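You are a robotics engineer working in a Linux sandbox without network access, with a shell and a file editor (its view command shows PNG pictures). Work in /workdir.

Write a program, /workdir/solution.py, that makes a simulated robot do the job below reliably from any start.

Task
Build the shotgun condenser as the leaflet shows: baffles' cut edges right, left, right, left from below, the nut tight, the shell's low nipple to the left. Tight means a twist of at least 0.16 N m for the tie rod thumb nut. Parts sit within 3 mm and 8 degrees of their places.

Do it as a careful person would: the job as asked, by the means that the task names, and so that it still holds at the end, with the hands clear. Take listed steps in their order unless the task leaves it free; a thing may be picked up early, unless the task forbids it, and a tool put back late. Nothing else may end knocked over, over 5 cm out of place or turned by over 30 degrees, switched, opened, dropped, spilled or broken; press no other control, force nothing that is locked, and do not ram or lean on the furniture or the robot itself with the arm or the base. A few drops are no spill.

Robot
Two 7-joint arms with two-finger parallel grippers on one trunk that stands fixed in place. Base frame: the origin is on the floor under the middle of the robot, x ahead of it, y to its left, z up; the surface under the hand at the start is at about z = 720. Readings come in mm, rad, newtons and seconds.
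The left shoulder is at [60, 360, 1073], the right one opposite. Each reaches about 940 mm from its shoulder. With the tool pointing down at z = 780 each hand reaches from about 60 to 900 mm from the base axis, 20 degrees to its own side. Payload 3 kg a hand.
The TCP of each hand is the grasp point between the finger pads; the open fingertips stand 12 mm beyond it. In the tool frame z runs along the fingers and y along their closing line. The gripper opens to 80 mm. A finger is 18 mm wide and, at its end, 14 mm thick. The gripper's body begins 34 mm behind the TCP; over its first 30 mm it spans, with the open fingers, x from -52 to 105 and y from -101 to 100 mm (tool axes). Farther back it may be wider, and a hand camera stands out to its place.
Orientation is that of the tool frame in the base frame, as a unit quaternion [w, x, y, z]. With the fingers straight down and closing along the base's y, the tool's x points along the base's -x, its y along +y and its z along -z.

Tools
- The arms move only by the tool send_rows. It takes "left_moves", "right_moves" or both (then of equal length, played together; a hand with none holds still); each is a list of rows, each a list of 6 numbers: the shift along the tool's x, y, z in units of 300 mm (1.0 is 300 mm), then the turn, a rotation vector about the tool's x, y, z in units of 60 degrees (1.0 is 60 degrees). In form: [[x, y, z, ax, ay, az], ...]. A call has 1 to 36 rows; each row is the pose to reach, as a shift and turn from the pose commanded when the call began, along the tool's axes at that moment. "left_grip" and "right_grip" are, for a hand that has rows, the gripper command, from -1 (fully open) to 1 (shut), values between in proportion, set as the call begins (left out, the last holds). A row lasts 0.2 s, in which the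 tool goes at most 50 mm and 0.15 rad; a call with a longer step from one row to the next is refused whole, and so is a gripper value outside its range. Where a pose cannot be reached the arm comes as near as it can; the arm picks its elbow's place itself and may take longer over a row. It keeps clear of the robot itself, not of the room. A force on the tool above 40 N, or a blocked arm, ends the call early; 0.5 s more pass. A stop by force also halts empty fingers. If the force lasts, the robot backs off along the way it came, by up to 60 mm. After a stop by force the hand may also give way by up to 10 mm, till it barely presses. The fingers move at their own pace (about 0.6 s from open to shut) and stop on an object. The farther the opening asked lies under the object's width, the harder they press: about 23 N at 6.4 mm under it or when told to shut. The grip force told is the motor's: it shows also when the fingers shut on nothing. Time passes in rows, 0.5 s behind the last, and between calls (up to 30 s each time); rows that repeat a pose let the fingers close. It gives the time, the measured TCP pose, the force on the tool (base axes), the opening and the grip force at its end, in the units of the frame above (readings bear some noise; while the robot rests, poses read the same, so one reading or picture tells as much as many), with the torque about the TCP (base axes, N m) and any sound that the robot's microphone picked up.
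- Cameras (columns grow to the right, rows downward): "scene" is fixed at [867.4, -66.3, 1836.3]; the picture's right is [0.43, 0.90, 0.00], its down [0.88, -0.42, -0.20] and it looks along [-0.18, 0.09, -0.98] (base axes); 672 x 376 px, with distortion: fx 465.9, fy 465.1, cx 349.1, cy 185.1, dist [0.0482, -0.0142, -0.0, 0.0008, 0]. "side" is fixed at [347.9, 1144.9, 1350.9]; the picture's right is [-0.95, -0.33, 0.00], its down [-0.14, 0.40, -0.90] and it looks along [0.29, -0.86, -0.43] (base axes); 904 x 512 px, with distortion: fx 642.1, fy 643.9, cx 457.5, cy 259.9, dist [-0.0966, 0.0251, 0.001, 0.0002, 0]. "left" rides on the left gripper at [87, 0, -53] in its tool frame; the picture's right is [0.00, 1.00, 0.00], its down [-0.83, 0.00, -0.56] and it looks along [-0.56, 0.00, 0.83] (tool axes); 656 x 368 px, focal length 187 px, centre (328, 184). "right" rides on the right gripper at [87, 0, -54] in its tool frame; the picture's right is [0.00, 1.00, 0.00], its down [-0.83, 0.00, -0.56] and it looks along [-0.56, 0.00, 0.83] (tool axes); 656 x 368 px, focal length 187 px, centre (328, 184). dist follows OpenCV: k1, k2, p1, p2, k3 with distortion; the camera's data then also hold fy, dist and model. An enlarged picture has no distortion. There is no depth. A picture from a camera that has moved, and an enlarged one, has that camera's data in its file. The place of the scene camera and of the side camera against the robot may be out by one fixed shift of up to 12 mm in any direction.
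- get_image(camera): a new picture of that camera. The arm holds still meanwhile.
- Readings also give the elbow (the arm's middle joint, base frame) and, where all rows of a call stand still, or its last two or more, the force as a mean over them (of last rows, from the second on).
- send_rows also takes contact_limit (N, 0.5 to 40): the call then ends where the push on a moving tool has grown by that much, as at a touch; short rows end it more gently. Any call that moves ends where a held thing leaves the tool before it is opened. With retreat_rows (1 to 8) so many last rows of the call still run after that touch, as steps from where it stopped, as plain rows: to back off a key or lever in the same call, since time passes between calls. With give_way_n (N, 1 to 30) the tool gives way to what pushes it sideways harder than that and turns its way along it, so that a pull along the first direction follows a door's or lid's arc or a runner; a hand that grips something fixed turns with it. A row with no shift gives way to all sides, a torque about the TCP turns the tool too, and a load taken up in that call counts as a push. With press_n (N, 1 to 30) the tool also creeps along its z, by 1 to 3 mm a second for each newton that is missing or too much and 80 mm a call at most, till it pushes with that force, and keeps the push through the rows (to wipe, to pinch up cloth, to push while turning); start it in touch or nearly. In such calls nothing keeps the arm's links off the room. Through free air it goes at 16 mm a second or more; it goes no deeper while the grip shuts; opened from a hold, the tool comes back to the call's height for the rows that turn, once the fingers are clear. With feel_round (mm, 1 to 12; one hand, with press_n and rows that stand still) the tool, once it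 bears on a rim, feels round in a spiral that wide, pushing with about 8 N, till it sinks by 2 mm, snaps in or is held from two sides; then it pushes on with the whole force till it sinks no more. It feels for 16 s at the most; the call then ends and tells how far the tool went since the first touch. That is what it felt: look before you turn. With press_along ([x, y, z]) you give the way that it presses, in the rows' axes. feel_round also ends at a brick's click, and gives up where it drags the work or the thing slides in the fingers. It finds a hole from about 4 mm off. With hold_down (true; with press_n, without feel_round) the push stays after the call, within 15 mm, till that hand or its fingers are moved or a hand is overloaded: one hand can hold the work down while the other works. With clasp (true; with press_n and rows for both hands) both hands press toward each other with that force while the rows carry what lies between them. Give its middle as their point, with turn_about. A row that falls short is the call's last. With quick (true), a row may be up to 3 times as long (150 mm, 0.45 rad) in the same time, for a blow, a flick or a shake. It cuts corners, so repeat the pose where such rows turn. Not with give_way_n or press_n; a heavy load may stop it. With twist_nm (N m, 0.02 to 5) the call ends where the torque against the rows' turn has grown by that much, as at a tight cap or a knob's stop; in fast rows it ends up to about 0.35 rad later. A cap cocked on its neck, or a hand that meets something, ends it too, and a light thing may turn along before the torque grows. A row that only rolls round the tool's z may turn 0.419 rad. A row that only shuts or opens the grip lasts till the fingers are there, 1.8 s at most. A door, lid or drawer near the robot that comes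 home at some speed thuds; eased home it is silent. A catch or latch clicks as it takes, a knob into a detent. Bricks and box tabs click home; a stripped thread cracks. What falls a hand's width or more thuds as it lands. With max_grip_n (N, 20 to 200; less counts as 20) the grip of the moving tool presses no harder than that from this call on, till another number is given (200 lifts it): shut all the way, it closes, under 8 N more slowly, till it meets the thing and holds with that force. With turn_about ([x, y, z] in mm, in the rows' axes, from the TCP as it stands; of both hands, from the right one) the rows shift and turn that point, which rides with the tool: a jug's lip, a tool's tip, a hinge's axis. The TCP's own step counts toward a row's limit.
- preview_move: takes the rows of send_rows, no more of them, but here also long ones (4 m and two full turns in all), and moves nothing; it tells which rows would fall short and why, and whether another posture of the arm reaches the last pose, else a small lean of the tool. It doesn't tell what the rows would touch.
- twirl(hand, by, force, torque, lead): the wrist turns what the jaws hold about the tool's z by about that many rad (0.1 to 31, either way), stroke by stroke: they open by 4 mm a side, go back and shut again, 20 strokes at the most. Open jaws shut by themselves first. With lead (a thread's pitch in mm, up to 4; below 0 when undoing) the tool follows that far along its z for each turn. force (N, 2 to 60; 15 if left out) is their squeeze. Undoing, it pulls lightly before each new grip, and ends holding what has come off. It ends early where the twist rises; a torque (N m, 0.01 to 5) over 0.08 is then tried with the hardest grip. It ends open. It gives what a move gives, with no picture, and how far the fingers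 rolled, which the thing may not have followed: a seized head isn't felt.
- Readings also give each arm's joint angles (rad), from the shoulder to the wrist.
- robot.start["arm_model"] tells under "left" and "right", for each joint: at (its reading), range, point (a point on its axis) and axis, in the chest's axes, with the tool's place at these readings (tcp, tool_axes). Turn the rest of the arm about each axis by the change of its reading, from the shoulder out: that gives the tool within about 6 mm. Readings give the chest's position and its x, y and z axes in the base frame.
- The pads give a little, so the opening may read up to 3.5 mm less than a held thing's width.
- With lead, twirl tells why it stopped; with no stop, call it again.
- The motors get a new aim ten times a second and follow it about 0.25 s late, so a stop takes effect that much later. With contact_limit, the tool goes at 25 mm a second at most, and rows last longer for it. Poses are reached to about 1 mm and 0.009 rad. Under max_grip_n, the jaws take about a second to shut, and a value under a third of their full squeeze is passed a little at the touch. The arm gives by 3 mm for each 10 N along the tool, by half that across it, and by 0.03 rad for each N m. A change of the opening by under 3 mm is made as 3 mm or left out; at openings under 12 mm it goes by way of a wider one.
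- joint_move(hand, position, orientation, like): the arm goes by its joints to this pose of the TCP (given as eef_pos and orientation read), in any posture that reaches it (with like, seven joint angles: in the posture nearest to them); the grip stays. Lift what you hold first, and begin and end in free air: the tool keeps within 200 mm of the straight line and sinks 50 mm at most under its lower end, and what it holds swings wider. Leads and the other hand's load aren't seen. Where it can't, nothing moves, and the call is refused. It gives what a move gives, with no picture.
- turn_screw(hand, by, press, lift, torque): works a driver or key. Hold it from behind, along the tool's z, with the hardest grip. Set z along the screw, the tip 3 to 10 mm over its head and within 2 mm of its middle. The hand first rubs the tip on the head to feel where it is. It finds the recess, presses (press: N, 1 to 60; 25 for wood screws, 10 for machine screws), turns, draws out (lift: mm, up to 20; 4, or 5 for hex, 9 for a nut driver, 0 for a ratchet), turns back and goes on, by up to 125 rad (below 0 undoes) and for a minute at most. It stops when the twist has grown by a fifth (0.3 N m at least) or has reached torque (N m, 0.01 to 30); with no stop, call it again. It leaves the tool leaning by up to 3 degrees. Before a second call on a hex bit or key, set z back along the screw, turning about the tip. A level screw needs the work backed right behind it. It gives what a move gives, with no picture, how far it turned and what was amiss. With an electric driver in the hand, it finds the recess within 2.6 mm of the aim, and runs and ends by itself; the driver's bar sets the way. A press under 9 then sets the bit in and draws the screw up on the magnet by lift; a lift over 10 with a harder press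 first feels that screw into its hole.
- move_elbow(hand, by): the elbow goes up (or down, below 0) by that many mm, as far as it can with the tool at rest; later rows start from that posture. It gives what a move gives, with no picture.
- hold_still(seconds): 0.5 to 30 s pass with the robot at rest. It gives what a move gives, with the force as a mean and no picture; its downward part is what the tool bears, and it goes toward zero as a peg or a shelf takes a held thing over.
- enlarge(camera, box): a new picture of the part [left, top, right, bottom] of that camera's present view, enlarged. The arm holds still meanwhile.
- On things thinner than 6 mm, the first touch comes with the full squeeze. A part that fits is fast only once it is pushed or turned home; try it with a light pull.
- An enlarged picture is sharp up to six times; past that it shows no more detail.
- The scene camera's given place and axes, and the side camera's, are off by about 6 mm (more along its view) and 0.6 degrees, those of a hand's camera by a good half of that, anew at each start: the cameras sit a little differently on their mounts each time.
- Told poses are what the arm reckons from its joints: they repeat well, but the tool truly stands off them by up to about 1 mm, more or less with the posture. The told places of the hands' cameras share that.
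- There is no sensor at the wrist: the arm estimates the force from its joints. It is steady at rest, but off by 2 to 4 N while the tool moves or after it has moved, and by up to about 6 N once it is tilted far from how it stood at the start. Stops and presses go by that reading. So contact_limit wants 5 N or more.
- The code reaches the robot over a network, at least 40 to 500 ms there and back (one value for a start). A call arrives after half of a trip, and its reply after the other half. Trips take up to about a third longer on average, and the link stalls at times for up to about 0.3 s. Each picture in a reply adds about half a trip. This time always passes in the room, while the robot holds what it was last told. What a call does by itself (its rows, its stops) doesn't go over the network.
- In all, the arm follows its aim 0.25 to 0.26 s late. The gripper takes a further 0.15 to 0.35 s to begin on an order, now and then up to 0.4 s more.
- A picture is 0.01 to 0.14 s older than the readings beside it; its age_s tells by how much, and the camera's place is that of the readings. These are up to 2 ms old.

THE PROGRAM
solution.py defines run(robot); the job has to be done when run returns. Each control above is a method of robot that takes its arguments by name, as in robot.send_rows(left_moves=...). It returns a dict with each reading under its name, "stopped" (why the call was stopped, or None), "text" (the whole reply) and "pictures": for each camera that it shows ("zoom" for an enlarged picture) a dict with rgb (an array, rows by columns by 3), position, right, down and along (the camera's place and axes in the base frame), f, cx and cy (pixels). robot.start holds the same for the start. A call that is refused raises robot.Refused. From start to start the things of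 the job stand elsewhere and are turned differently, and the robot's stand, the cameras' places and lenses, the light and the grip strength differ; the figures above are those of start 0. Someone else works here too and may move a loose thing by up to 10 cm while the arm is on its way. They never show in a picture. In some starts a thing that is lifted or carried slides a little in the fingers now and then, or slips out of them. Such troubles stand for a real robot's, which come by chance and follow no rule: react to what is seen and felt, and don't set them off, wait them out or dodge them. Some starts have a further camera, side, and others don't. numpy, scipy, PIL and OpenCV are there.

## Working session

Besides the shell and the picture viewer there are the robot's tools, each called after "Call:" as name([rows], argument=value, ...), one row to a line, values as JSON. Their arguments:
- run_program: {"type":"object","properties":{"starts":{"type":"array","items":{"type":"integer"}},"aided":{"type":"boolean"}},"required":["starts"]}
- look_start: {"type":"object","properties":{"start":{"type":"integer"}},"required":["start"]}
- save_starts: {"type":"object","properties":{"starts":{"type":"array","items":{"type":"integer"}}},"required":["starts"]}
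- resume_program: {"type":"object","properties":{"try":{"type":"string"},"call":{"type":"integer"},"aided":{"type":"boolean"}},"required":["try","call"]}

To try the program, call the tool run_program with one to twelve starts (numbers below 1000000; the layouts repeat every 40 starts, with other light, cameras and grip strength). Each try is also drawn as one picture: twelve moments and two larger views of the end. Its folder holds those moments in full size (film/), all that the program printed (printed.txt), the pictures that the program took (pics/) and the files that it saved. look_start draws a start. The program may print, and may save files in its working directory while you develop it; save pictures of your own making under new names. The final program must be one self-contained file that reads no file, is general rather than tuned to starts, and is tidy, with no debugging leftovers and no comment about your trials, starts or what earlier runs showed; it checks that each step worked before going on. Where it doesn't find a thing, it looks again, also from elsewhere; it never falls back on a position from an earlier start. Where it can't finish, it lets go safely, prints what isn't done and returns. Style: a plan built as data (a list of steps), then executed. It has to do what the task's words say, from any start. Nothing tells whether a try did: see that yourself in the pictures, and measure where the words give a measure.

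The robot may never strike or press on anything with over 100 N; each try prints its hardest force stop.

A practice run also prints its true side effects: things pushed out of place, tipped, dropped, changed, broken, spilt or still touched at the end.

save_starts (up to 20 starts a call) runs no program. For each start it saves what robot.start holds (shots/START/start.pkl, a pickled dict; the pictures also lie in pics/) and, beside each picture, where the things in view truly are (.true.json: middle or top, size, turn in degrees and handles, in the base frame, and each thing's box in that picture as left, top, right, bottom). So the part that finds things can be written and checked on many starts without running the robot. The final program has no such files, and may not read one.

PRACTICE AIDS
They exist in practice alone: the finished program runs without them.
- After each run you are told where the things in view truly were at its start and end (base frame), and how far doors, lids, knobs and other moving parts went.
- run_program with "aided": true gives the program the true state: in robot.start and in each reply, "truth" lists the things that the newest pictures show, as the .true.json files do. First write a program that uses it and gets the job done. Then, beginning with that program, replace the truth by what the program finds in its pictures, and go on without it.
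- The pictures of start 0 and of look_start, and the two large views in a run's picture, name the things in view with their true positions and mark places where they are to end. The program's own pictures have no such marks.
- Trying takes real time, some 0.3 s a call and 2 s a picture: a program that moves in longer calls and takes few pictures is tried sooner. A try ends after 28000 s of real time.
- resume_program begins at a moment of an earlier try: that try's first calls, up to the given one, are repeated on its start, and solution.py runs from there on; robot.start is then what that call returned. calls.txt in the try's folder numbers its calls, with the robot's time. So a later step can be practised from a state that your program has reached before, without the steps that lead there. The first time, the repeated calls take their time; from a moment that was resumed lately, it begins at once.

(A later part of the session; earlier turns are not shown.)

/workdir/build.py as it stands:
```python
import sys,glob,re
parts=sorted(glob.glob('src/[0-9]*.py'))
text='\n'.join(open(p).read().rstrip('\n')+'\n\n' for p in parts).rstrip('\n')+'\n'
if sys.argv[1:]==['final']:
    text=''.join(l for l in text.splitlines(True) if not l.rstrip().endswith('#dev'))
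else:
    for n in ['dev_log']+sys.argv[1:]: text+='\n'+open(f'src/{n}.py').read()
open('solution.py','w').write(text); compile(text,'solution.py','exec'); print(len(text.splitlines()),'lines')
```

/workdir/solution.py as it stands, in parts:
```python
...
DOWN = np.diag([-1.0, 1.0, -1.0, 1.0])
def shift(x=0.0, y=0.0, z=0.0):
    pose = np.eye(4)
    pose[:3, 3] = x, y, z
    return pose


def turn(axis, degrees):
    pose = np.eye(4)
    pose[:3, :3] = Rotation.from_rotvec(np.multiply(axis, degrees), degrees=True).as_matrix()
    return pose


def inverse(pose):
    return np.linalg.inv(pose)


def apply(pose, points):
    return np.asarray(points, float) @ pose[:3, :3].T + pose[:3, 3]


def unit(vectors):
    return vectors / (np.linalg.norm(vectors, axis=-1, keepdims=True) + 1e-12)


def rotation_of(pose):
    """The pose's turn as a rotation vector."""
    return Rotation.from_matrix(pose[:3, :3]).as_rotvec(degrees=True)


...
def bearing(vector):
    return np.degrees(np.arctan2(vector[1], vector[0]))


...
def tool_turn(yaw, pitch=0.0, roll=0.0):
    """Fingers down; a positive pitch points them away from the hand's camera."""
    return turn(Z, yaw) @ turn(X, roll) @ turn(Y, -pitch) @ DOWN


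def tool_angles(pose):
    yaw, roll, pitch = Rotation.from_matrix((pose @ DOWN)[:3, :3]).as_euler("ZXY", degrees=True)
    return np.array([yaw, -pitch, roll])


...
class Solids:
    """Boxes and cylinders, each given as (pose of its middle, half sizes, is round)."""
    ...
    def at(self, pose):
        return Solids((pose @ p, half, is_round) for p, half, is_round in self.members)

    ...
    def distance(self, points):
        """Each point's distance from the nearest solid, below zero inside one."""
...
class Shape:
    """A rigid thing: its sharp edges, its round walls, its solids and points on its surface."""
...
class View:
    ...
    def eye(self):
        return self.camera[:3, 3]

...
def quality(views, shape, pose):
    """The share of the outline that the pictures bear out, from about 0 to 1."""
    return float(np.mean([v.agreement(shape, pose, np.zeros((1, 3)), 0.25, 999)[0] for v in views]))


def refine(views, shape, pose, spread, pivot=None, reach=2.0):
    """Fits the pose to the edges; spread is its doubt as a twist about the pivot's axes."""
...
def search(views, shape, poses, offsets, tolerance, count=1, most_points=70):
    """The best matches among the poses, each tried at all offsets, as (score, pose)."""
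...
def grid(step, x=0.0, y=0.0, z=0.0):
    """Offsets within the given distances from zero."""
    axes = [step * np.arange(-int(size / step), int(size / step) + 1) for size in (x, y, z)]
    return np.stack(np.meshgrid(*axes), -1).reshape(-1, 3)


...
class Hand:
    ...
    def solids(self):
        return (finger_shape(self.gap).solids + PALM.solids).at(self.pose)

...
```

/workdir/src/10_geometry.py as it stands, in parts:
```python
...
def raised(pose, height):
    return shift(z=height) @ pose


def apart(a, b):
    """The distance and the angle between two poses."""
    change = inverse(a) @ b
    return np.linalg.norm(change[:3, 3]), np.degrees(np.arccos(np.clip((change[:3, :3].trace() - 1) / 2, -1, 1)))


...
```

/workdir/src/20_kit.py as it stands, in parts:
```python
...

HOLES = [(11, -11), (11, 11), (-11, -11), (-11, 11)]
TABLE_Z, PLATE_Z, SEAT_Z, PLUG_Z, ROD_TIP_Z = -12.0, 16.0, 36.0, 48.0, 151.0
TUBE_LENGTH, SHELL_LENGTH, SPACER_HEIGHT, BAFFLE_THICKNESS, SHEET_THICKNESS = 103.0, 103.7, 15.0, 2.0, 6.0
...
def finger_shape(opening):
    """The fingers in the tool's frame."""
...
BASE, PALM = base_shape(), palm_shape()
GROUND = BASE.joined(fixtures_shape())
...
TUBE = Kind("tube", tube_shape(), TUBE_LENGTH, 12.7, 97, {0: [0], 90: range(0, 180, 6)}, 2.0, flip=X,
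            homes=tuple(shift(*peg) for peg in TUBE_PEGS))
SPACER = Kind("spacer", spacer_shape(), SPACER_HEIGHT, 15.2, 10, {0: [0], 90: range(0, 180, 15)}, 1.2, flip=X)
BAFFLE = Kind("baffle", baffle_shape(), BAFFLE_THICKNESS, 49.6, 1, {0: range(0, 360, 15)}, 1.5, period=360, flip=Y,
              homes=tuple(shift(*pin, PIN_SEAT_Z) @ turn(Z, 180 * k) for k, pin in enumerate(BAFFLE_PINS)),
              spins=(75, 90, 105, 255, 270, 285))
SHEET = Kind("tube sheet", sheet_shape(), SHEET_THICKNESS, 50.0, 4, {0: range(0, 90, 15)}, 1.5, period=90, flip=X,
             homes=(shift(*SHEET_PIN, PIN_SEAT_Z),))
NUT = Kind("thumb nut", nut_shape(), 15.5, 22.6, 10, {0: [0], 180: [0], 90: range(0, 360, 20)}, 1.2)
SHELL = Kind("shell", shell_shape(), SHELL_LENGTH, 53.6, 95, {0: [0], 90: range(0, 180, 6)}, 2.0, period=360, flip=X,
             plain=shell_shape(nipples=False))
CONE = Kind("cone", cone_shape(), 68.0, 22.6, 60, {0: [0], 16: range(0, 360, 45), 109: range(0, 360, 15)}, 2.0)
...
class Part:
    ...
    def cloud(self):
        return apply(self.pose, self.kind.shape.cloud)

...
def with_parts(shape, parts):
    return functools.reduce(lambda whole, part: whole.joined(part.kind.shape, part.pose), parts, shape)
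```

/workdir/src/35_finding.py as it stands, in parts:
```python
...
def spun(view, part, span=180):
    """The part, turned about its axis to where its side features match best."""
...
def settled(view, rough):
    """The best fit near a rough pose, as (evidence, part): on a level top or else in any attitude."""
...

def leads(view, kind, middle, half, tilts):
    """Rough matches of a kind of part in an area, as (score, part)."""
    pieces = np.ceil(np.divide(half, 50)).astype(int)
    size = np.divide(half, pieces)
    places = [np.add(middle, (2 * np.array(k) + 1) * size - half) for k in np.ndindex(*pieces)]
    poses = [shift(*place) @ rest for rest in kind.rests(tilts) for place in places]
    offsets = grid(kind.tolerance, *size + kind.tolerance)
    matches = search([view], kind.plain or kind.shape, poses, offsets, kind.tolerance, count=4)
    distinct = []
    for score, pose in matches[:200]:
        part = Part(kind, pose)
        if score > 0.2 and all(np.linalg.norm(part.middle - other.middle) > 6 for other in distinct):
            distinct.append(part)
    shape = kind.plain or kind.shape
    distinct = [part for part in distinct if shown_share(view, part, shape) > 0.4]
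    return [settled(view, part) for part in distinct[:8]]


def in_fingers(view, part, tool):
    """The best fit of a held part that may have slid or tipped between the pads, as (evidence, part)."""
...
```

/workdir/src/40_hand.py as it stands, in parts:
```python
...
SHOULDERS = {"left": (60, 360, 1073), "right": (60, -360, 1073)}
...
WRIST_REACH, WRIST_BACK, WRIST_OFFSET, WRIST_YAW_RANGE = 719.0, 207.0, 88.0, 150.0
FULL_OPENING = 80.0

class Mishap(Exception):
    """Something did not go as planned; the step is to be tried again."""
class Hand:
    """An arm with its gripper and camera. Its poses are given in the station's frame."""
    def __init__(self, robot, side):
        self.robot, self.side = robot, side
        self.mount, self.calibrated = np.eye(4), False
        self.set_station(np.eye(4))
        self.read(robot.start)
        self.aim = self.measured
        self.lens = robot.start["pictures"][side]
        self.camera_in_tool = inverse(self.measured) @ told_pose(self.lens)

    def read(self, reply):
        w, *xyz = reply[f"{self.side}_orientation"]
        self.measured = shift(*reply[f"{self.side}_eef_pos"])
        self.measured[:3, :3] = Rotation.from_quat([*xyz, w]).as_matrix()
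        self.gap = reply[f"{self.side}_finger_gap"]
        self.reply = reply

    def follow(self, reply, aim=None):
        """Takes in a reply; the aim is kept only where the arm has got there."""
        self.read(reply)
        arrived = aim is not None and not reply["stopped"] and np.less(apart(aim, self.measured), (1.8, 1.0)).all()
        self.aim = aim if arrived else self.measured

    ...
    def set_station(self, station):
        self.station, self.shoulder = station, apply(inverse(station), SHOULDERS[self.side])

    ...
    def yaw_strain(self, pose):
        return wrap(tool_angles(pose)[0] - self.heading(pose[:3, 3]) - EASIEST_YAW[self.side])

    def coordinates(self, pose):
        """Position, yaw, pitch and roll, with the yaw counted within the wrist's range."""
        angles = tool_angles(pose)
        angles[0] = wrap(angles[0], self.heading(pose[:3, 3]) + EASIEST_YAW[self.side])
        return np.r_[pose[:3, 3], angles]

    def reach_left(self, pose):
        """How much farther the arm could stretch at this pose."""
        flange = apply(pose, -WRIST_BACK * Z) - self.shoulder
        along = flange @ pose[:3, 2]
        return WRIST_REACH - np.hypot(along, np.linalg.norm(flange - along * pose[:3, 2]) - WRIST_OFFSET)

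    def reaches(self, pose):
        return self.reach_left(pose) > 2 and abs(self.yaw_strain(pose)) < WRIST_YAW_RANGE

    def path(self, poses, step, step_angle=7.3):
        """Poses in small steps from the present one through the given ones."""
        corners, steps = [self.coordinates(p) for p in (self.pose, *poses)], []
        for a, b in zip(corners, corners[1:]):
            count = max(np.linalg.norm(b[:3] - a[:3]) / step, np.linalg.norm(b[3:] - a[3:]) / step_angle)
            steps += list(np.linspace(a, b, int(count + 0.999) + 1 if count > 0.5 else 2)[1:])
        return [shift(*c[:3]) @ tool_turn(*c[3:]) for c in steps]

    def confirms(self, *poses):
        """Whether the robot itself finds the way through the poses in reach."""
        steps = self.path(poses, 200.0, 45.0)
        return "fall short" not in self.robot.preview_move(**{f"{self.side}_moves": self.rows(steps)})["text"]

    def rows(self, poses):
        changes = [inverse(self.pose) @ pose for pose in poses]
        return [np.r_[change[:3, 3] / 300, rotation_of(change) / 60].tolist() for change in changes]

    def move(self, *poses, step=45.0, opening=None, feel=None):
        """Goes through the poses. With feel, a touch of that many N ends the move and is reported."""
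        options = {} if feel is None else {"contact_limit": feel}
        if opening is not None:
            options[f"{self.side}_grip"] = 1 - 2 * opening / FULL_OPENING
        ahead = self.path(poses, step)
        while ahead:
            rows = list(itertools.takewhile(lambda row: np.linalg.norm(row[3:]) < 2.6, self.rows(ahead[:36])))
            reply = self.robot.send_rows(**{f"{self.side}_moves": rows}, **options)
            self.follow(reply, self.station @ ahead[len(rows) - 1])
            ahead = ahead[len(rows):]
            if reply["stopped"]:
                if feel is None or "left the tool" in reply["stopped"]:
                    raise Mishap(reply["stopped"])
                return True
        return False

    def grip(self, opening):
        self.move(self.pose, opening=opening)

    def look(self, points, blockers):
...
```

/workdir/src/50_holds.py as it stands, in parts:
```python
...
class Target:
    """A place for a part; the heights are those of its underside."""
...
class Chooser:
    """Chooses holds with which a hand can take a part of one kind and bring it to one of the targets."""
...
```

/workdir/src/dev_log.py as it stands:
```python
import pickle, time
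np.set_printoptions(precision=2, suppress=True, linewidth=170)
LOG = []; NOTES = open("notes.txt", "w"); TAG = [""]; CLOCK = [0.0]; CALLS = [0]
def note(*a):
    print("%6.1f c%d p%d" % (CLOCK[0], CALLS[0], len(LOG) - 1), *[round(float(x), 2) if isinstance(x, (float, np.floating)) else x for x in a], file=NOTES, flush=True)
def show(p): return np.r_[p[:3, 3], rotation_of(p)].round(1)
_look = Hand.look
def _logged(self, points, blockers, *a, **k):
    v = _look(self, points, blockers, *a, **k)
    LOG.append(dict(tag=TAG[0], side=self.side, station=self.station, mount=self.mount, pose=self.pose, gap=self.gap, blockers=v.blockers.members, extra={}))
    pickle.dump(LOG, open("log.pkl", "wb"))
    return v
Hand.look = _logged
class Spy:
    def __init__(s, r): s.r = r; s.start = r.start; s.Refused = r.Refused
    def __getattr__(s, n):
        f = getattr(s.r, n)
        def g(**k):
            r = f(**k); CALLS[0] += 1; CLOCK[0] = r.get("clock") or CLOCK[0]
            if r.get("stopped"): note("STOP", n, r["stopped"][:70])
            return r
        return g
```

```bash
cd /workdir; python3 - <<'E'
p='src/40_hand.py'; s=open(p).read()
a=s.index('    def confirms('); b=s.index('    def rows(')
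s=s[:a]+s[b:]
s=s.replace('''        self.mount, self.calibrated = np.eye(4), False
        self.set_station(np.eye(4))
''','''        self.mount, self.calibrated, self.unreached = np.eye(4), False, []
        self.set_station(shift(z=TABLE_HEIGHT - TABLE_Z))
''')
s=s.replace("FULL_OPENING = 80.0","TABLE_HEIGHT, FULL_OPENING = 720.0, 80.0")
s=s.replace('''        return self.reach_left(pose) > 2 and abs(self.yaw_strain(pose)) < WRIST_YAW_RANGE
''','''        return (self.reach_left(pose) > 3 and abs(self.yaw_strain(pose)) < WRIST_YAW_RANGE
                and not any(np.less(apart(pose, other), (150, 20)).all() for other in self.unreached))
''')
s=s.replace('''            count = max(np.linalg.norm(b[:3] - a[:3]) / step, np.linalg.norm(b[3:] - a[3:]) / step_angle)
            steps += list(np.linspace(a, b, int(count + 0.999) + 1 if count > 0.5 else 2)[1:])
        return [shift(*c[:3]) @ tool_turn(*c[3:]) for c in steps]
''','''            count = max(np.linalg.norm(b[:3] - a[:3]) / step, np.linalg.norm(b[3:] - a[3:]) / step_angle)
            steps += list(np.linspace(a, b, int(count + 0.9999) + 1)[1:])
        return [shift(*c[:3]) @ tool_turn(*c[3:]) for c in steps or corners[-1:]]
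''')
s=s.replace('''                return True
        return False
''','''                return True
        if feel is None and np.greater(apart(self.pose, poses[-1]), (5, 3)).any():
            self.unreached.append(poses[-1])
            raise Mishap("the arm fell short")
        return False
''')
open(p,'w').write(s)
E
cat > src/60_bench.py <<'E'
# ---------------------------------------------------------------- the bench: looking and moving about

OTHER_SIDE = {"left": "right", "right": "left"}
PARKING = {"left": (380, 450, 1050), "right": (380, -450, 1050)}
FIRST_LOOKOUTS = [(560, -150, 1060), (480, 50, 1060), (660, -300, 1060)]
AREAS = {"left": ((-25, 215), (175, 300)), "right": ((45, -275), (255, 215))}
VANTAGES = [(0, 0, 300), (30, 150, 260), (-40, -150, 260)]
SURE = 0.55


def corners(middle, half, heights=(TABLE_Z, 30)):
    return np.array(list(itertools.product(*zip(np.subtract(middle, half), np.add(middle, half)), heights)), float)


def around(points, margin):
    return np.concatenate([points[::5] + margin * way for way in (X, Y, Z, -X, -Y, -Z)])


class Bench:
    """What is known of the parts, and the hand that is at work."""

    def __init__(self, robot):
        self.robot = robot
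        self.hands = {side: Hand(robot, side) for side in SHOULDERS}
        self.hand = None
        self.loose, self.built = [], []
        self.carry = None
        self.lost_at = {}

    @property
    def top(self):
        return max([ROD_TIP_Z] + [part.cloud[:, 2].max() for part in self.built])

    def room(self, without=None):
        return with_parts(GROUND, [part for part in self.loose + self.built if part is not without])

    def known(self, kind):
        return [part for part in self.loose if part.kind is kind]

    def look(self, points, without=None):
        return self.hand.look(points, self.room(without).solids)

    def overhead(self, tool):
        load = (self.carry.part.kind, self.carry.hold) if self.carry else ()
        return overhead(tool, self.top, *load)

    def ascent(self):
        """Poses that take the hand straight up, gently at first, till it passes over everything."""
        start = self.hand.pose
        end = self.overhead(start)
        return [raised(start, h) for h in (2, 5, 10, 18, 30) if start[2, 3] + h < end[2, 3]] + [end]

    def travel(self, pose, opening=None):
        """Goes up, over everything, and straight down to the pose."""
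        hand = self.hand
        if np.linalg.norm((pose - hand.pose)[:2, 3]) < 25 and apart(hand.pose, pose)[1] < 10:
            return hand.move(pose, opening=opening)
        ascent, arrival = self.ascent(), self.overhead(pose)
        halfway = (hand.coordinates(ascent[-1]) + hand.coordinates(arrival)) / 2
        halfway = self.overhead(shift(*halfway[:3]) @ tool_turn(*halfway[3:]))
        return hand.move(*ascent, halfway, arrival, pose, opening=opening)

    def within_reach(self, pose):
        """The pose, drawn toward the shoulder as far as it has to be."""
        inward = unit((self.hand.shoulder - pose[:3, 3]) * (1, 1, 0))
        while self.hand.reach_left(pose) < 10:
            pose = shift(*10 * inward) @ pose
        return pose

    def park(self):
        self.travel(inverse(self.hand.station) @ shift(*PARKING[self.hand.side]) @ DOWN, FULL_OPENING)

    def use(self, side):
        """Makes this the hand at work, with the other one out of the way."""
        if self.hand is not self.hands[side]:
            self.hand = self.hands[OTHER_SIDE[side]]
            self.park()
            self.hand = self.hands[side]
        if not self.hand.calibrated:
            self.calibrate()

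    def find_base(self):
        """Finds the base roughly, and sets the station's frame there."""
        hand = self.hand
        for lookout in FIRST_LOOKOUTS:
            self.travel(inverse(hand.station) @ shift(*lookout) @ DOWN, FULL_OPENING)
            middle = hand.pose[:2, 3] + (120, 90)
            view = hand.look(corners(middle, (260, 260)), Solids([]))
            poses = [shift(*middle + step) for step in itertools.product((-120, 0, 120), repeat=2)]
            score, pose = search([view], BASE, poses, grid(2.5, 60, 60), 2.5, most_points=120)[0]
            note("base", score, show(hand.station @ pose))  #dev
            if score > 0.5:
                return hand.set_station(hand.station @ pose)
        raise Mishap("the base is not to be seen")

    def calibrate(self):
        """Looks at the base from several sides, to learn where it is and how the camera sits."""
        hand, other = self.hand, self.hands[OTHER_SIDE[self.hand.side]]
        if not other.calibrated:
            self.find_base()
        heading, views = hand.heading(np.zeros(3)), []
        for yaw, pitch, back in ((65, 0, 60), (0, -30, 130), (-65, 0, 60), (0, 25, 50)):
            position = apply(turn(Z, heading), (-back - abs(yaw) / 5, -yaw / 2.5, 200))
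            self.travel(self.within_reach(shift(*position) @ tool_turn(heading + yaw, pitch)), FULL_OPENING)
            views.append(hand.look(corners((0, 0), (65, 95)), with_parts(Shape(), self.built).solids))
        pose, mount = calibrate(views, np.eye(4))
        note("calibrated", hand.side, show(hand.station @ pose), show(mount), quality(views, BASE, pose))  #dev
        if quality(views, BASE, pose) < SURE:
            raise Mishap("the pictures of the base do not agree")
        hand.set_station(hand.station @ pose)
        hand.mount, hand.calibrated = mount, True
        if not other.calibrated:
            other.set_station(hand.station)

    def confirm(self, part):
        """Looks closely at a part that is thought to lie somewhere; corrects its pose if it is there."""
        view = self.look(around(part.cloud, 12), without=part)
        score, seen = settled(view, part)
        note("confirm", part.kind.name, score, show(part.pose), "->", show(seen.pose))  #dev
        if score < SURE:
            return False
        part.pose = spun(view, seen).pose
        return True

    def is_new(self, part):
        return with_parts(BASE, self.loose + self.built).solids.distance(part.middle[None]) > 0.5

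    def scan(self, kind, wanted, area, vantage):
        """Looks over an area, from a vantage, till the wanted number of parts of a kind is known."""
        middle, half = np.array(area, float)
        if self.hand is None or abs(middle[1]) > 150:
            self.use("left" if middle[1] > 0 else "right")
        self.travel(self.within_reach(shift(middle[0] - half[0] + 150, middle[1]) @ shift(*vantage) @ DOWN),
                    FULL_OPENING)
        for home in kind.homes:
            part = Part(kind, home)
            if (abs(part.middle[:2] - middle) < half).all() and self.is_new(part) and self.confirm(part):
                self.loose.append(part)
        if len(self.known(kind)) >= wanted:
            return
        cells, size = pieces(middle, half, np.multiply(kind.tolerance, (75, 125)))
        views = [self.look(corners(cell, size + 5 + kind.height / 3)) for cell in cells]
        for tilts in (list(kind.attitudes)[:1], list(kind.attitudes)[1:]):
            found = []
            for view, cell in zip(views, cells):
                view.blockers += with_parts(Shape(), self.known(kind)).solids
                found += leads(view, kind, cell, size, tilts)
            found = [match for match in sorted(found, key=lambda match: -match[0]) if match[0] > 0.4]
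            note("leads", kind.name, tilts, [(round(a, 2), p.middle.round().astype(int).tolist()) for a, p in found[:8]])  #dev
            for _, part in found[:wanted + 3]:
                if self.is_new(part) and self.confirm(part) and self.is_new(part):
                    self.loose.append(part)
                    if len(self.known(kind)) >= wanted:
                        return

    def find(self, kind, wanted, side):
        """Looks for parts of a kind from more and more places; the later ones only if none is known."""
        places = [(AREAS[side], vantage) for vantage in VANTAGES]
        if kind in self.lost_at:
            near = [((self.lost_at.pop(kind)[:2], (150, 150)), vantage) for vantage in VANTAGES]
            places = near[:2] + places[:1] + near[2:] + places[1:]
        places += [(AREAS[OTHER_SIDE[side]], vantage) for vantage in VANTAGES]
        for k, (area, vantage) in enumerate(places):
            if len(self.known(kind)) >= (wanted if k < 3 else 1):
                return
            self.scan(kind, wanted, area, vantage)
        if not self.known(kind):
            raise Mishap(f"no {kind.name} is to be seen")
E
cat > src/70_work.py <<'E'
# ---------------------------------------------------------------- taking parts and putting them on

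LOOK_HEIGHT, HOVER, TOUCH = 45.0, 8.0, 7.0
STANDS = [(-125, y) for y in (-120, 120, 0, -230, 230)] + [(30, -140), (45, 135)]


class Work(Bench):
    def stands(self, kind, without=None):
        """Free places on the mat where a part can be stood up, to be taken anew."""
        room = self.room(without)
        free = [place for place in STANDS if room.solids.near((*place, 40), 200).distance(
            apply(shift(*place, 5), kind.shape.cloud * (1.6, 1.6, 0) + Z)) > 5.5]
        return [Target(shift(*place), 0.0, (-2.5,), final=False) for place in free[:3]]

    def choose(self, step, parts):
        """The handiest of the parts and the way to carry it: straight to its seat, or else to a stand."""
        for targets in ([step.target], self.stands(step.kind)):
            least, best = np.inf, None
            for side, extra in ((step.side, 0), (OTHER_SIDE[step.side], 45)):
                chooser = Chooser(self.hands[side], step.kind, targets, self.room(), self.top)
                for part in parts:
                    others = with_parts(Shape(), [other for other in self.loose if other is not part])
                    bonus = 15 * (others.solids.distance(part.cloud) < 25)
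                    cost, carry = chooser.carry(part, self.room(part), least - extra + bonus)
                    if carry:
                        least, best = cost + extra - bonus, (part, carry)
            if best:
                note("choose", least, best[1].hand.side, show(best[0].pose), "pick", tool_angles(best[1].pick), "hold", show(best[1].hold), "drop", tool_angles(best[1].drop.tool), best[1].drop.height, best[1].drop.target.final, best[1].opening)  #dev
                return best
        raise Mishap(f"no hold on a {step.kind.name} is to be had")

    def take(self, step):
        """Picks up a part for the step, after a last look at it."""
        part, carry = self.choose(step, self.known(step.kind))
        while True:
            self.use(carry.hand.side)
            self.travel(raised(carry.pick, LOOK_HEIGHT), carry.opening)
            before = part.pose
            if not self.confirm(part):
                self.loose.remove(part)
                self.lost_at[step.kind] = part.middle
                raise Mishap(f"the {step.kind.name} is no longer where it was")
            if np.less(apart(before, part.pose), (2, 3)).all():
                carry.part.pose = part.pose @ inverse(before) @ carry.part.pose
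                break
            part, carry = self.choose(step, [part])
            if carry.hand is self.hand and np.less(apart(raised(carry.pick, LOOK_HEIGHT), self.hand.pose), (25, 10)).all():
                break
        hand = self.hand
        if hand.move(raised(carry.pick, LOOK_HEIGHT - 5), carry.pick, opening=carry.opening, feel=TOUCH + 1):
            if apart(hand.pose, carry.pick)[0] > 2.5:
                raise Mishap("the fingers met something on their way down")
        hand.grip(0)
        note("gap", hand.gap)  #dev
        if not -3.6 < hand.gap - step.kind.width < 1.5:
            hand.grip(carry.opening)
            raise Mishap("the fingers did not close on the part")
        self.loose.remove(part)
        self.carry = carry

    def observe(self):
        """Sees the assembly and the held part in one picture; gives the assembly's pose."""
        carry, hand = self.carry, self.hand
        part = Part(carry.part.kind, hand.pose @ inverse(carry.hold))
        assembly, entry = with_parts(BASE, self.built), carry.drop.target.entry
        view = self.look(np.concatenate([around(part.cloud, 8), corners((0, 0), (28, 28), (PLUG_Z, entry))]))
        score, seen = in_fingers(view, part, hand.pose)
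        note("held", score, show(inverse(hand.pose) @ seen.pose @ carry.hold), "gap", hand.gap)  #dev
        LOG[-1]["extra"]["held"] = (part.kind.name, seen.pose)  #dev
        if score < 0.4:
            raise Mishap("the part is not to be seen in the fingers")
        if seen.kind.plain:
            seen = spun(view, seen, 12)
        carry.hold = inverse(seen.pose) @ hand.pose
        return self.assembly_pose(view, assembly, entry, seen) if carry.drop.target.final else np.eye(4)

    def assembly_pose(self, view, assembly, height, part):
        blockers = view.blockers
        view.blockers = finger_shape(round(self.hand.gap)).solids.at(self.hand.pose) + with_parts(Shape(), self.loose + [part]).solids
        pose = refine([view], assembly, np.eye(4), (1.5, 1.5, 1.0, 0.15, 0.15, 0.4), shift(z=height), 2.5)
        note("assembly", quality([view], assembly, pose), (apply(pose, height * Z) - height * Z), rotation_of(pose))  #dev
        LOG[-1]["extra"]["assembly"] = pose  #dev
        view.blockers = blockers
        return pose

    def replan(self, step):
        """Chooses anew how to let go, for the hold as it now is."""
        carry = self.carry
        for targets in ([step.target], self.stands(step.kind)):
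            drop = Chooser(self.hand, step.kind, targets, self.room(), self.top).drop(carry.hold)[1]
            if drop:
                carry.drop = drop
                return
        raise Mishap("the part cannot be set down as it is held")

    def align(self, step):
        """Brings the held part squarely over its place; gives the tool's pose for letting go."""
        carry, hand = self.carry, self.hand
        planned = carry.hold
        self.travel(self.overhead(carry.drop.tool))
        for _ in range(7):
            assembly = self.observe()
            if np.greater(apart(planned, carry.hold), (3, 4)).any():
                self.replan(step)
                planned = carry.hold
                self.travel(self.overhead(carry.drop.tool))
                continue
            drop = carry.drop
            release = assembly @ drop.tool @ inverse(planned) @ carry.hold
            hover = raised(release, drop.target.entry + HOVER - drop.height)
            miss = hover @ inverse(carry.hold) @ inverse(hand.pose @ inverse(carry.hold))
            underside = (hand.pose @ inverse(carry.hold))[:3, 3]
            offset = apply(miss, underside) - underside
            note("miss", offset, rotation_of(miss))  #dev
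            if np.hypot(*offset[:2]) < 0.8 and abs(offset[2]) < 12 and np.linalg.norm(rotation_of(miss)) < 1.2:
                return release
            hand.move(raised(hover, max(0.0, -offset[2])), hover, step=30)
        raise Mishap("the part does not keep still over its place")

    def put(self, step):
        """Lowers the held part onto its place and lets go; tells whether that was its seat."""
        carry, hand = self.carry, self.hand
        release = self.align(step)
        drop = carry.drop
        seat_z = drop.target.seat[2, 3]
        heights = np.arange(drop.target.entry + 5, drop.height, -2.0)
        slow = [h for h in heights if h > drop.target.entry - 8 or h < seat_z + 5]
        hand.move(*[raised(release, h - drop.height) for h in slow], release, step=5, feel=TOUCH)
        short = hand.pose[2, 3] - release[2, 3] + drop.height - max(drop.height, seat_z)
        note("lowered", short, hand.reply[hand.side + "_force"])  #dev
        if short > 2.5:
            raise Mishap("the part met something on its way down")
        assembly = self.observe()
        part = Part(step.kind, inverse(assembly) @ hand.pose @ inverse(carry.hold))
        offset = part.pose[:3, 3] - drop.target.at(max(drop.height, seat_z), 0)[:3, 3]
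        note("before release", offset, part.tilt)  #dev
        if np.hypot(*offset[:2]) > 2.5 or offset[2] > 3.5 or part.tilt > 7:
            raise Mishap("the part has not gone on")
        return part

    def let_go(self, step, part):
        hand, target = self.hand, self.carry.drop.target
        hand.grip(step.kind.width + RELEASE_GAP)
        self.carry = None
        hand.move(*[raised(hand.pose, h) for h in (3, 8, 16, LOOK_HEIGHT)])
        spin = bearing((inverse(target.seat) @ part.pose)[:2, 0])
        if target.final and step.kind.period:
            spin = step.kind.period * round(spin / step.kind.period)
        part.pose = target.seat @ turn(Z, spin)
        if not target.final:
            self.loose.append(part)
            return False
        self.check_seat(part, target)
        self.built.append(part)
        return True

    def check_seat(self, part, target):
        shape = part.kind.shape
        column = np.concatenate([part.cloud, apply(shift(z=max(target.releases) - part.pose[2, 3] + 5), part.cloud)])
        view = self.look(around(column, 10))
        assembly = self.assembly_pose(view, with_parts(BASE, self.built), part.pose[2, 3], part)
        matches = search([view], shape, [assembly @ raised(part.pose, h) for h in np.arange(-3, target.entry - part.pose[2, 3] + 3)],
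                         np.zeros((1, 3)), 0.8, most_points=999)
        seen = inverse(assembly) @ refine([view], shape, matches[0][1], (0.7, 0.7, 2, 2, 2, 3), reach=1.5)
        note("seat", matches[0][0], quality([view], shape, assembly @ seen), show(inverse(part.pose) @ seen))  #dev
        LOG[-1]["extra"]["held"] = (part.kind.name, assembly @ seen)  #dev

    def recover(self):
        """Takes the hand up out of trouble, and notes a part that has got away."""
        hand = self.hand
        if self.carry:
            hand.grip(0)
            if hand.gap < self.carry.part.kind.width / 2:
                self.lost_at[self.carry.part.kind] = hand.pose[:3, 3]
                self.carry = None
        hand.move(*self.ascent())
E
cat > src/80_plan.py <<'E'
# ---------------------------------------------------------------- the plan

@dataclass(eq=False)
class Step:
    name: str
    action: str
    side: str
    kind: Kind = None
    target: Target = None


def build_plan():
    """The leaflet's steps, in its order."""
    tube_top = SEAT_Z + TUBE_LENGTH
    square = (0, 90, 180, 270)
    plan = [Step("look over the right side", "survey", "right"), Step("look over the left side", "survey", "left")]
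    for k, hole in enumerate(HOLES, 1):
        target = Target(shift(*hole, SEAT_Z), PLUG_Z, (SEAT_Z - 2.5, SEAT_Z + 3, SEAT_Z + 6))
        plan.append(Step(f"tube {k}", "fit", "left", TUBE, target))
    height = PLUG_Z
    for k, cut in enumerate(("right", "left", "right", "left", None), 1):
        target = Target(shift(z=height), ROD_TIP_Z, (ROD_TIP_Z - 11, ROD_TIP_Z - 8, ROD_TIP_Z - 6), yaws=square)
        plan.append(Step(f"spacer {k}", "fit", "left", SPACER, target))
        height += SPACER_HEIGHT
        if cut:
            seat = shift(z=height) @ turn(Z, 0 if cut == "left" else 180)
            target = Target(seat, ROD_TIP_Z, (tube_top - 14, tube_top - 9))
            plan.append(Step(f"baffle {k}, cut edge {cut}", "fit", "left", BAFFLE, target))
            height += BAFFLE_THICKNESS
    plan.append(Step("tube sheet", "fit", "right", SHEET, Target(shift(z=height), ROD_TIP_Z, (height - 2.5,))))
    height += SHEET_THICKNESS
    plan.append(Step("thumb nut", "screw_on", "right", NUT, Target(shift(z=height), ROD_TIP_Z, (ROD_TIP_Z - 5,), 3)))
    plan.append(Step("shell", "fit", "right", SHELL, Target(shift(z=SEAT_Z), ROD_TIP_Z - 9, (SEAT_Z - 2.5,), 30)))
    height = SEAT_Z + SHELL_LENGTH
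    plan.append(Step("cone", "fit", "right", CONE, Target(shift(z=height - CONE_OVERLAP), ROD_TIP_Z, (height - CONE_OVERLAP - 2.5,), 30)))
    return plan


CONE_OVERLAP = 15.0
ATTEMPTS = 6


class Job(Work):
    def __init__(self, robot, plan):
        super().__init__(robot)
        self.to_do = list(plan)

    def needed(self, kind):
        return sum(step.kind is kind for step in self.to_do)

    def survey(self, step):
        self.use(step.side)
        kinds = {later.kind for later in self.to_do if later.kind and later.side == step.side}
        for kind in sorted(kinds, key=lambda kind: (-len(kind.homes), -kind.height)):
            self.scan(kind, self.needed(kind), AREAS[step.side], VANTAGES[0])
        return True

    def fetch(self, step):
        if self.carry is None:
            if step.kind in self.lost_at or not self.known(step.kind):
                self.find(step.kind, self.needed(step.kind), step.side)
            self.take(step)

    def fit(self, step):
        self.fetch(step)
        return self.let_go(step, self.put(step))

    def screw_on(self, step):
        self.fetch(step)
        hand = self.hand
        part = self.put(step)
        for _ in range(6):
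            reply = self.robot.twirl(hand=hand.side, by=31, force=15, torque=0.22, lead=0.8)
            hand.follow(reply)
            note("twirl", show(hand.pose), hand.gap, reply["stopped"], [l for l in reply["text"].splitlines() if not l.startswith(("left_", "right_", "chest", "clock"))], reply[hand.side + "_moment"], reply[hand.side + "_force"])  #dev
            if "twist" in reply["text"] or "tight" in reply["text"]:
                break
        return self.let_go(step, part)

    def perform(self, step):
        for _ in range(ATTEMPTS):
            try:
                if getattr(self, step.action)(step):
                    return True
            except Mishap as mishap:
                print(f"{step.name}: {mishap}")
                note("MISHAP", mishap)  #dev
                self.recover()
        return False


def run(robot):
    robot = Spy(robot)  #dev
    job = Job(robot, build_plan())
    while job.to_do:
        note("STEP", job.to_do[0].name); TAG[0] = job.to_do[0].name; save_state(job)  #dev
        if not job.perform(job.to_do[0]):
            break
        job.to_do.pop(0)
    job.park()
    print("Not done: " + ", ".join(step.name for step in job.to_do) if job.to_do else "Done.")
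E
python3 - <<'E'
p='/workdir/src/35_finding.py'; s=open(p).read()
s=s.replace('''def leads(view''','''def pieces(middle, half, largest):
    """The middles of equal pieces of an area, and their half size."""
    counts = np.ceil(np.divide(half, largest)).astype(int)
    size = np.divide(half, counts)
    return [middle + (2 * np.array(k) + 1) * size - half for k in np.ndindex(*counts)], size


def leads(view''')
a=s.index("    pieces = np.ceil"); b=s.index("    poses = [shift(*place) @ rest")
s=s[:a]+"    places, size = pieces(middle, half, 50)\n"+s[b:]
open(p,'w').write(s)
p='/workdir/src/20_kit.py'; s=open(p).read()
s=s.replace("HOLES = [(11, -11), (11, 11), (-11, -11), (-11, 11)]","HOLES = [(11, 11), (11, -11), (-11, -11), (-11, 11)]")
open(p,'w').write(s)
p='/workdir/src/dev_log.py'; s=open(p).read()
s+='''
STATES = {}
def save_state(job):
    STATES[CALLS[0]] = dict(step=job.to_do[0].name, side=job.hand and job.hand.side, loose=[(p.kind.name, p.pose) for p in job.loose], built=[(p.kind.name, p.pose) for p in job.built],
        hands={k: dict(station=h.station, mount=h.mount, calibrated=h.calibrated, camera_in_tool=h.camera_in_tool) for k, h in job.hands.items()})
    pickle.dump(STATES, open("states.pkl", "wb")); pickle.dump(LOG, open("log.pkl", "wb"))
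'''
s=s.replace("def show(p): return np.r_[p[:3, 3], rotation_of(p)].round(1)","def show(p): return '[' + ' '.join('%.1f' % x for x in np.r_[p[:3, 3], rotation_of(p)]) + ']'")
s=s.replace('''*[round(float(x), 2) if isinstance(x, (float, np.floating)) else x for x in a]''','''*[round(float(x), 2) if isinstance(x, (float, np.floating)) else '[' + ' '.join('%.2f' % y for y in x) + ']' if isinstance(x, np.ndarray) else x for x in a]''')
open(p,'w').write(s)
E
python3 build.py; python3 -m pyflakes solution.py 2>/dev/null | head
```

```text
1435 lines
```

Call:
run_program(starts=[2,3])

```text
start 2: the program ran to its end; ended at 362 s after 209 calls; force stops 0; side effects: none; picture: runs/010_start2/film.png
truly, at the start (base frame, mm): vapour tube middle [665.0, 365.0, 783.0], turned -90.0 degrees; vapour tube middle [665.0, 305.0, 783.0], turned -90.0 degrees; vapour tube middle [665.0, 245.0, 783.0], turned -90.0 degrees; vapour tube middle [665.0, 185.0, 783.0], turned -90.0 degrees; brass spacer middle [481.0, 256.0, 739.0], turned 110.0 degrees; cut baffle middle [585.0, 386.0, 745.0], turned -90.0 degrees; brass spacer middle [683.0, 416.0, 739.0], turned -68.0 degrees; cut baffle middle [585.0, 294.0, 745.0], turned 90.0 degrees; brass spacer middle [472.0, 414.0, 739.0], turned -94.0 degrees; cut baffle middle [585.0, 226.0, 745.0], turned -90.0 degrees; brass spacer middle [494.0, 202.0, 739.0], turned 171.0 degrees; cut baffle middle [585.0, 134.0, 745.0], turned 90.0 degrees; brass spacer middle [575.0, 182.0, 739.0], turned -128.0 degrees; brass tube sheet middle [525.0, -185.0, 747.0], turned -90.0 degrees; condenser shell middle [650.0, -215.0, 784.0], turned -90.0 degrees; inlet cone middle [455.0, -264.0, 766.0], turned -40.0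 degrees
truly, at the end (base frame, mm): vapour tube middle [596.0, 16.0, 819.0], turned -179.0 degrees; vapour tube middle [574.0, 16.0, 819.0], turned -136.0 degrees; vapour tube middle [574.0, -6.0, 819.0], turned -45.0 degrees; vapour tube middle [596.0, -6.0, 819.0], turned -135.0 degrees; brass spacer middle [569.0, 58.0, 755.0], turned 132.0 degrees; cut baffle middle [585.0, 386.0, 745.0], turned -90.0 degrees; brass spacer middle [683.0, 416.0, 739.0], turned -68.0 degrees; cut baffle middle [585.0, 294.0, 745.0], turned 90.0 degrees; brass spacer middle [472.0, 414.0, 739.0], turned -94.0 degrees; cut baffle middle [585.0, 11.0, 781.0], turned -90.0 degrees; brass spacer middle [494.0, 202.0, 739.0], turned 171.0 degrees; cut baffle middle [585.0, 134.0, 745.0], turned 90.0 degrees; brass spacer middle [432.0, 8.0, 739.0], turned -98.0 degrees; brass tube sheet middle [525.0, -185.0, 747.0], turned -90.0 degrees; condenser shell middle [650.0, -215.0, 784.0], turned -90.0 degrees; inlet cone middle [455.0, -264.0, 766.0], turned -40.0 degrees
spacer 2: the part met something on its way down
spacer 2: the part met something on its way down
spacer 2: the part met something on its way down
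spacer 2: the part met something on its way down
spacer 2: the part met something on its way down
spacer 2: the part met something on its way down
Not done: spacer 2, baffle 2, cut edge left, spacer 3, baffle 3, cut edge right, spacer 4, baffle 4, cut edge left, spacer 5, tube sheet, thumb nut, shell, cone

start 3: the program ran to its end; ended at 239 s after 154 calls; force stops 0; side effects: none; picture: runs/010_start3/film.png
truly, at the start (base frame, mm): vapour tube middle [715.0, 265.0, 783.0], turned -90.0 degrees; vapour tube middle [715.0, 205.0, 783.0], turned -90.0 degrees; vapour tube middle [715.0, 145.0, 783.0], turned -90.0 degrees; vapour tube middle [715.0, 85.0, 783.0], turned -90.0 degrees; brass spacer middle [493.0, 120.0, 739.0], turned 149.0 degrees; cut baffle middle [635.0, 286.0, 745.0], turned -90.0 degrees; brass spacer middle [493.0, 304.0, 739.0], turned 154.0 degrees; cut baffle middle [635.0, 194.0, 745.0], turned 90.0 degrees; brass spacer middle [511.0, 160.0, 739.0], turned 29.0 degrees; cut baffle middle [635.0, 126.0, 745.0], turned -90.0 degrees; brass spacer middle [537.0, 13.0, 739.0], turned 29.0 degrees; cut baffle middle [635.0, 34.0, 745.0], turned 90.0 degrees; brass spacer middle [555.0, 67.0, 739.0], turned -90.0 degrees; brass tube sheet middle [575.0, -285.0, 747.0], turned -90.0 degrees; condenser shell middle [700.0, -315.0, 784.0], turned -90.0 degrees; inlet cone middle [794.0, -431.0, 754.0], turned -171.0 degrees
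truly, at the end (base frame, mm): vapour tube middle [715.0, 265.0, 783.0], turned -90.0 degrees; vapour tube middle [646.0, -84.0, 819.0], turned -45.0 degrees; vapour tube middle [575.0, 33.0, 747.0], turned 16.0 degrees; vapour tube middle [715.0, 85.0, 783.0], turned -90.0 degrees; brass spacer middle [493.0, 120.0, 739.0], turned 149.0 degrees; cut baffle middle [635.0, 286.0, 745.0], turned -90.0 degrees; brass spacer middle [493.0, 304.0, 739.0], turned 154.0 degrees; cut baffle middle [635.0, 194.0, 745.0], turned 90.0 degrees; brass spacer middle [511.0, 160.0, 739.0], turned 29.0 degrees; cut baffle middle [635.0, 126.0, 745.0], turned -90.0 degrees; brass spacer middle [537.0, 13.0, 739.0], turned 29.0 degrees; cut baffle middle [634.0, 22.0, 742.0], turned 89.0 degrees; brass spacer middle [555.0, 67.0, 739.0], turned -90.0 degrees; brass tube sheet middle [575.0, -285.0, 747.0], turned -90.0 degrees; condenser shell middle [700.0, -315.0, 784.0], turned -90.0 degrees; inlet cone middle [794.0, -431.0, 754.0], turned -171.0 degrees
tube 1: the part met something on its way down
tube 1: the part met something on its way down
tube 2: the part met something on its way down
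tube 2: the part met something on its way down
tube 2: the part met something on its way down
tube 2: the part met something on its way down
tube 2: the part has not gone on
tube 2: the part has not gone on
Not done: tube 2, tube 3, tube 4, spacer 1, baffle 1, cut edge right, spacer 2, baffle 2, cut edge left, spacer 3, baffle 3, cut edge right, spacer 4, baffle 4, cut edge left, spacer 5, tube sheet, thumb nut, shell, cone
```

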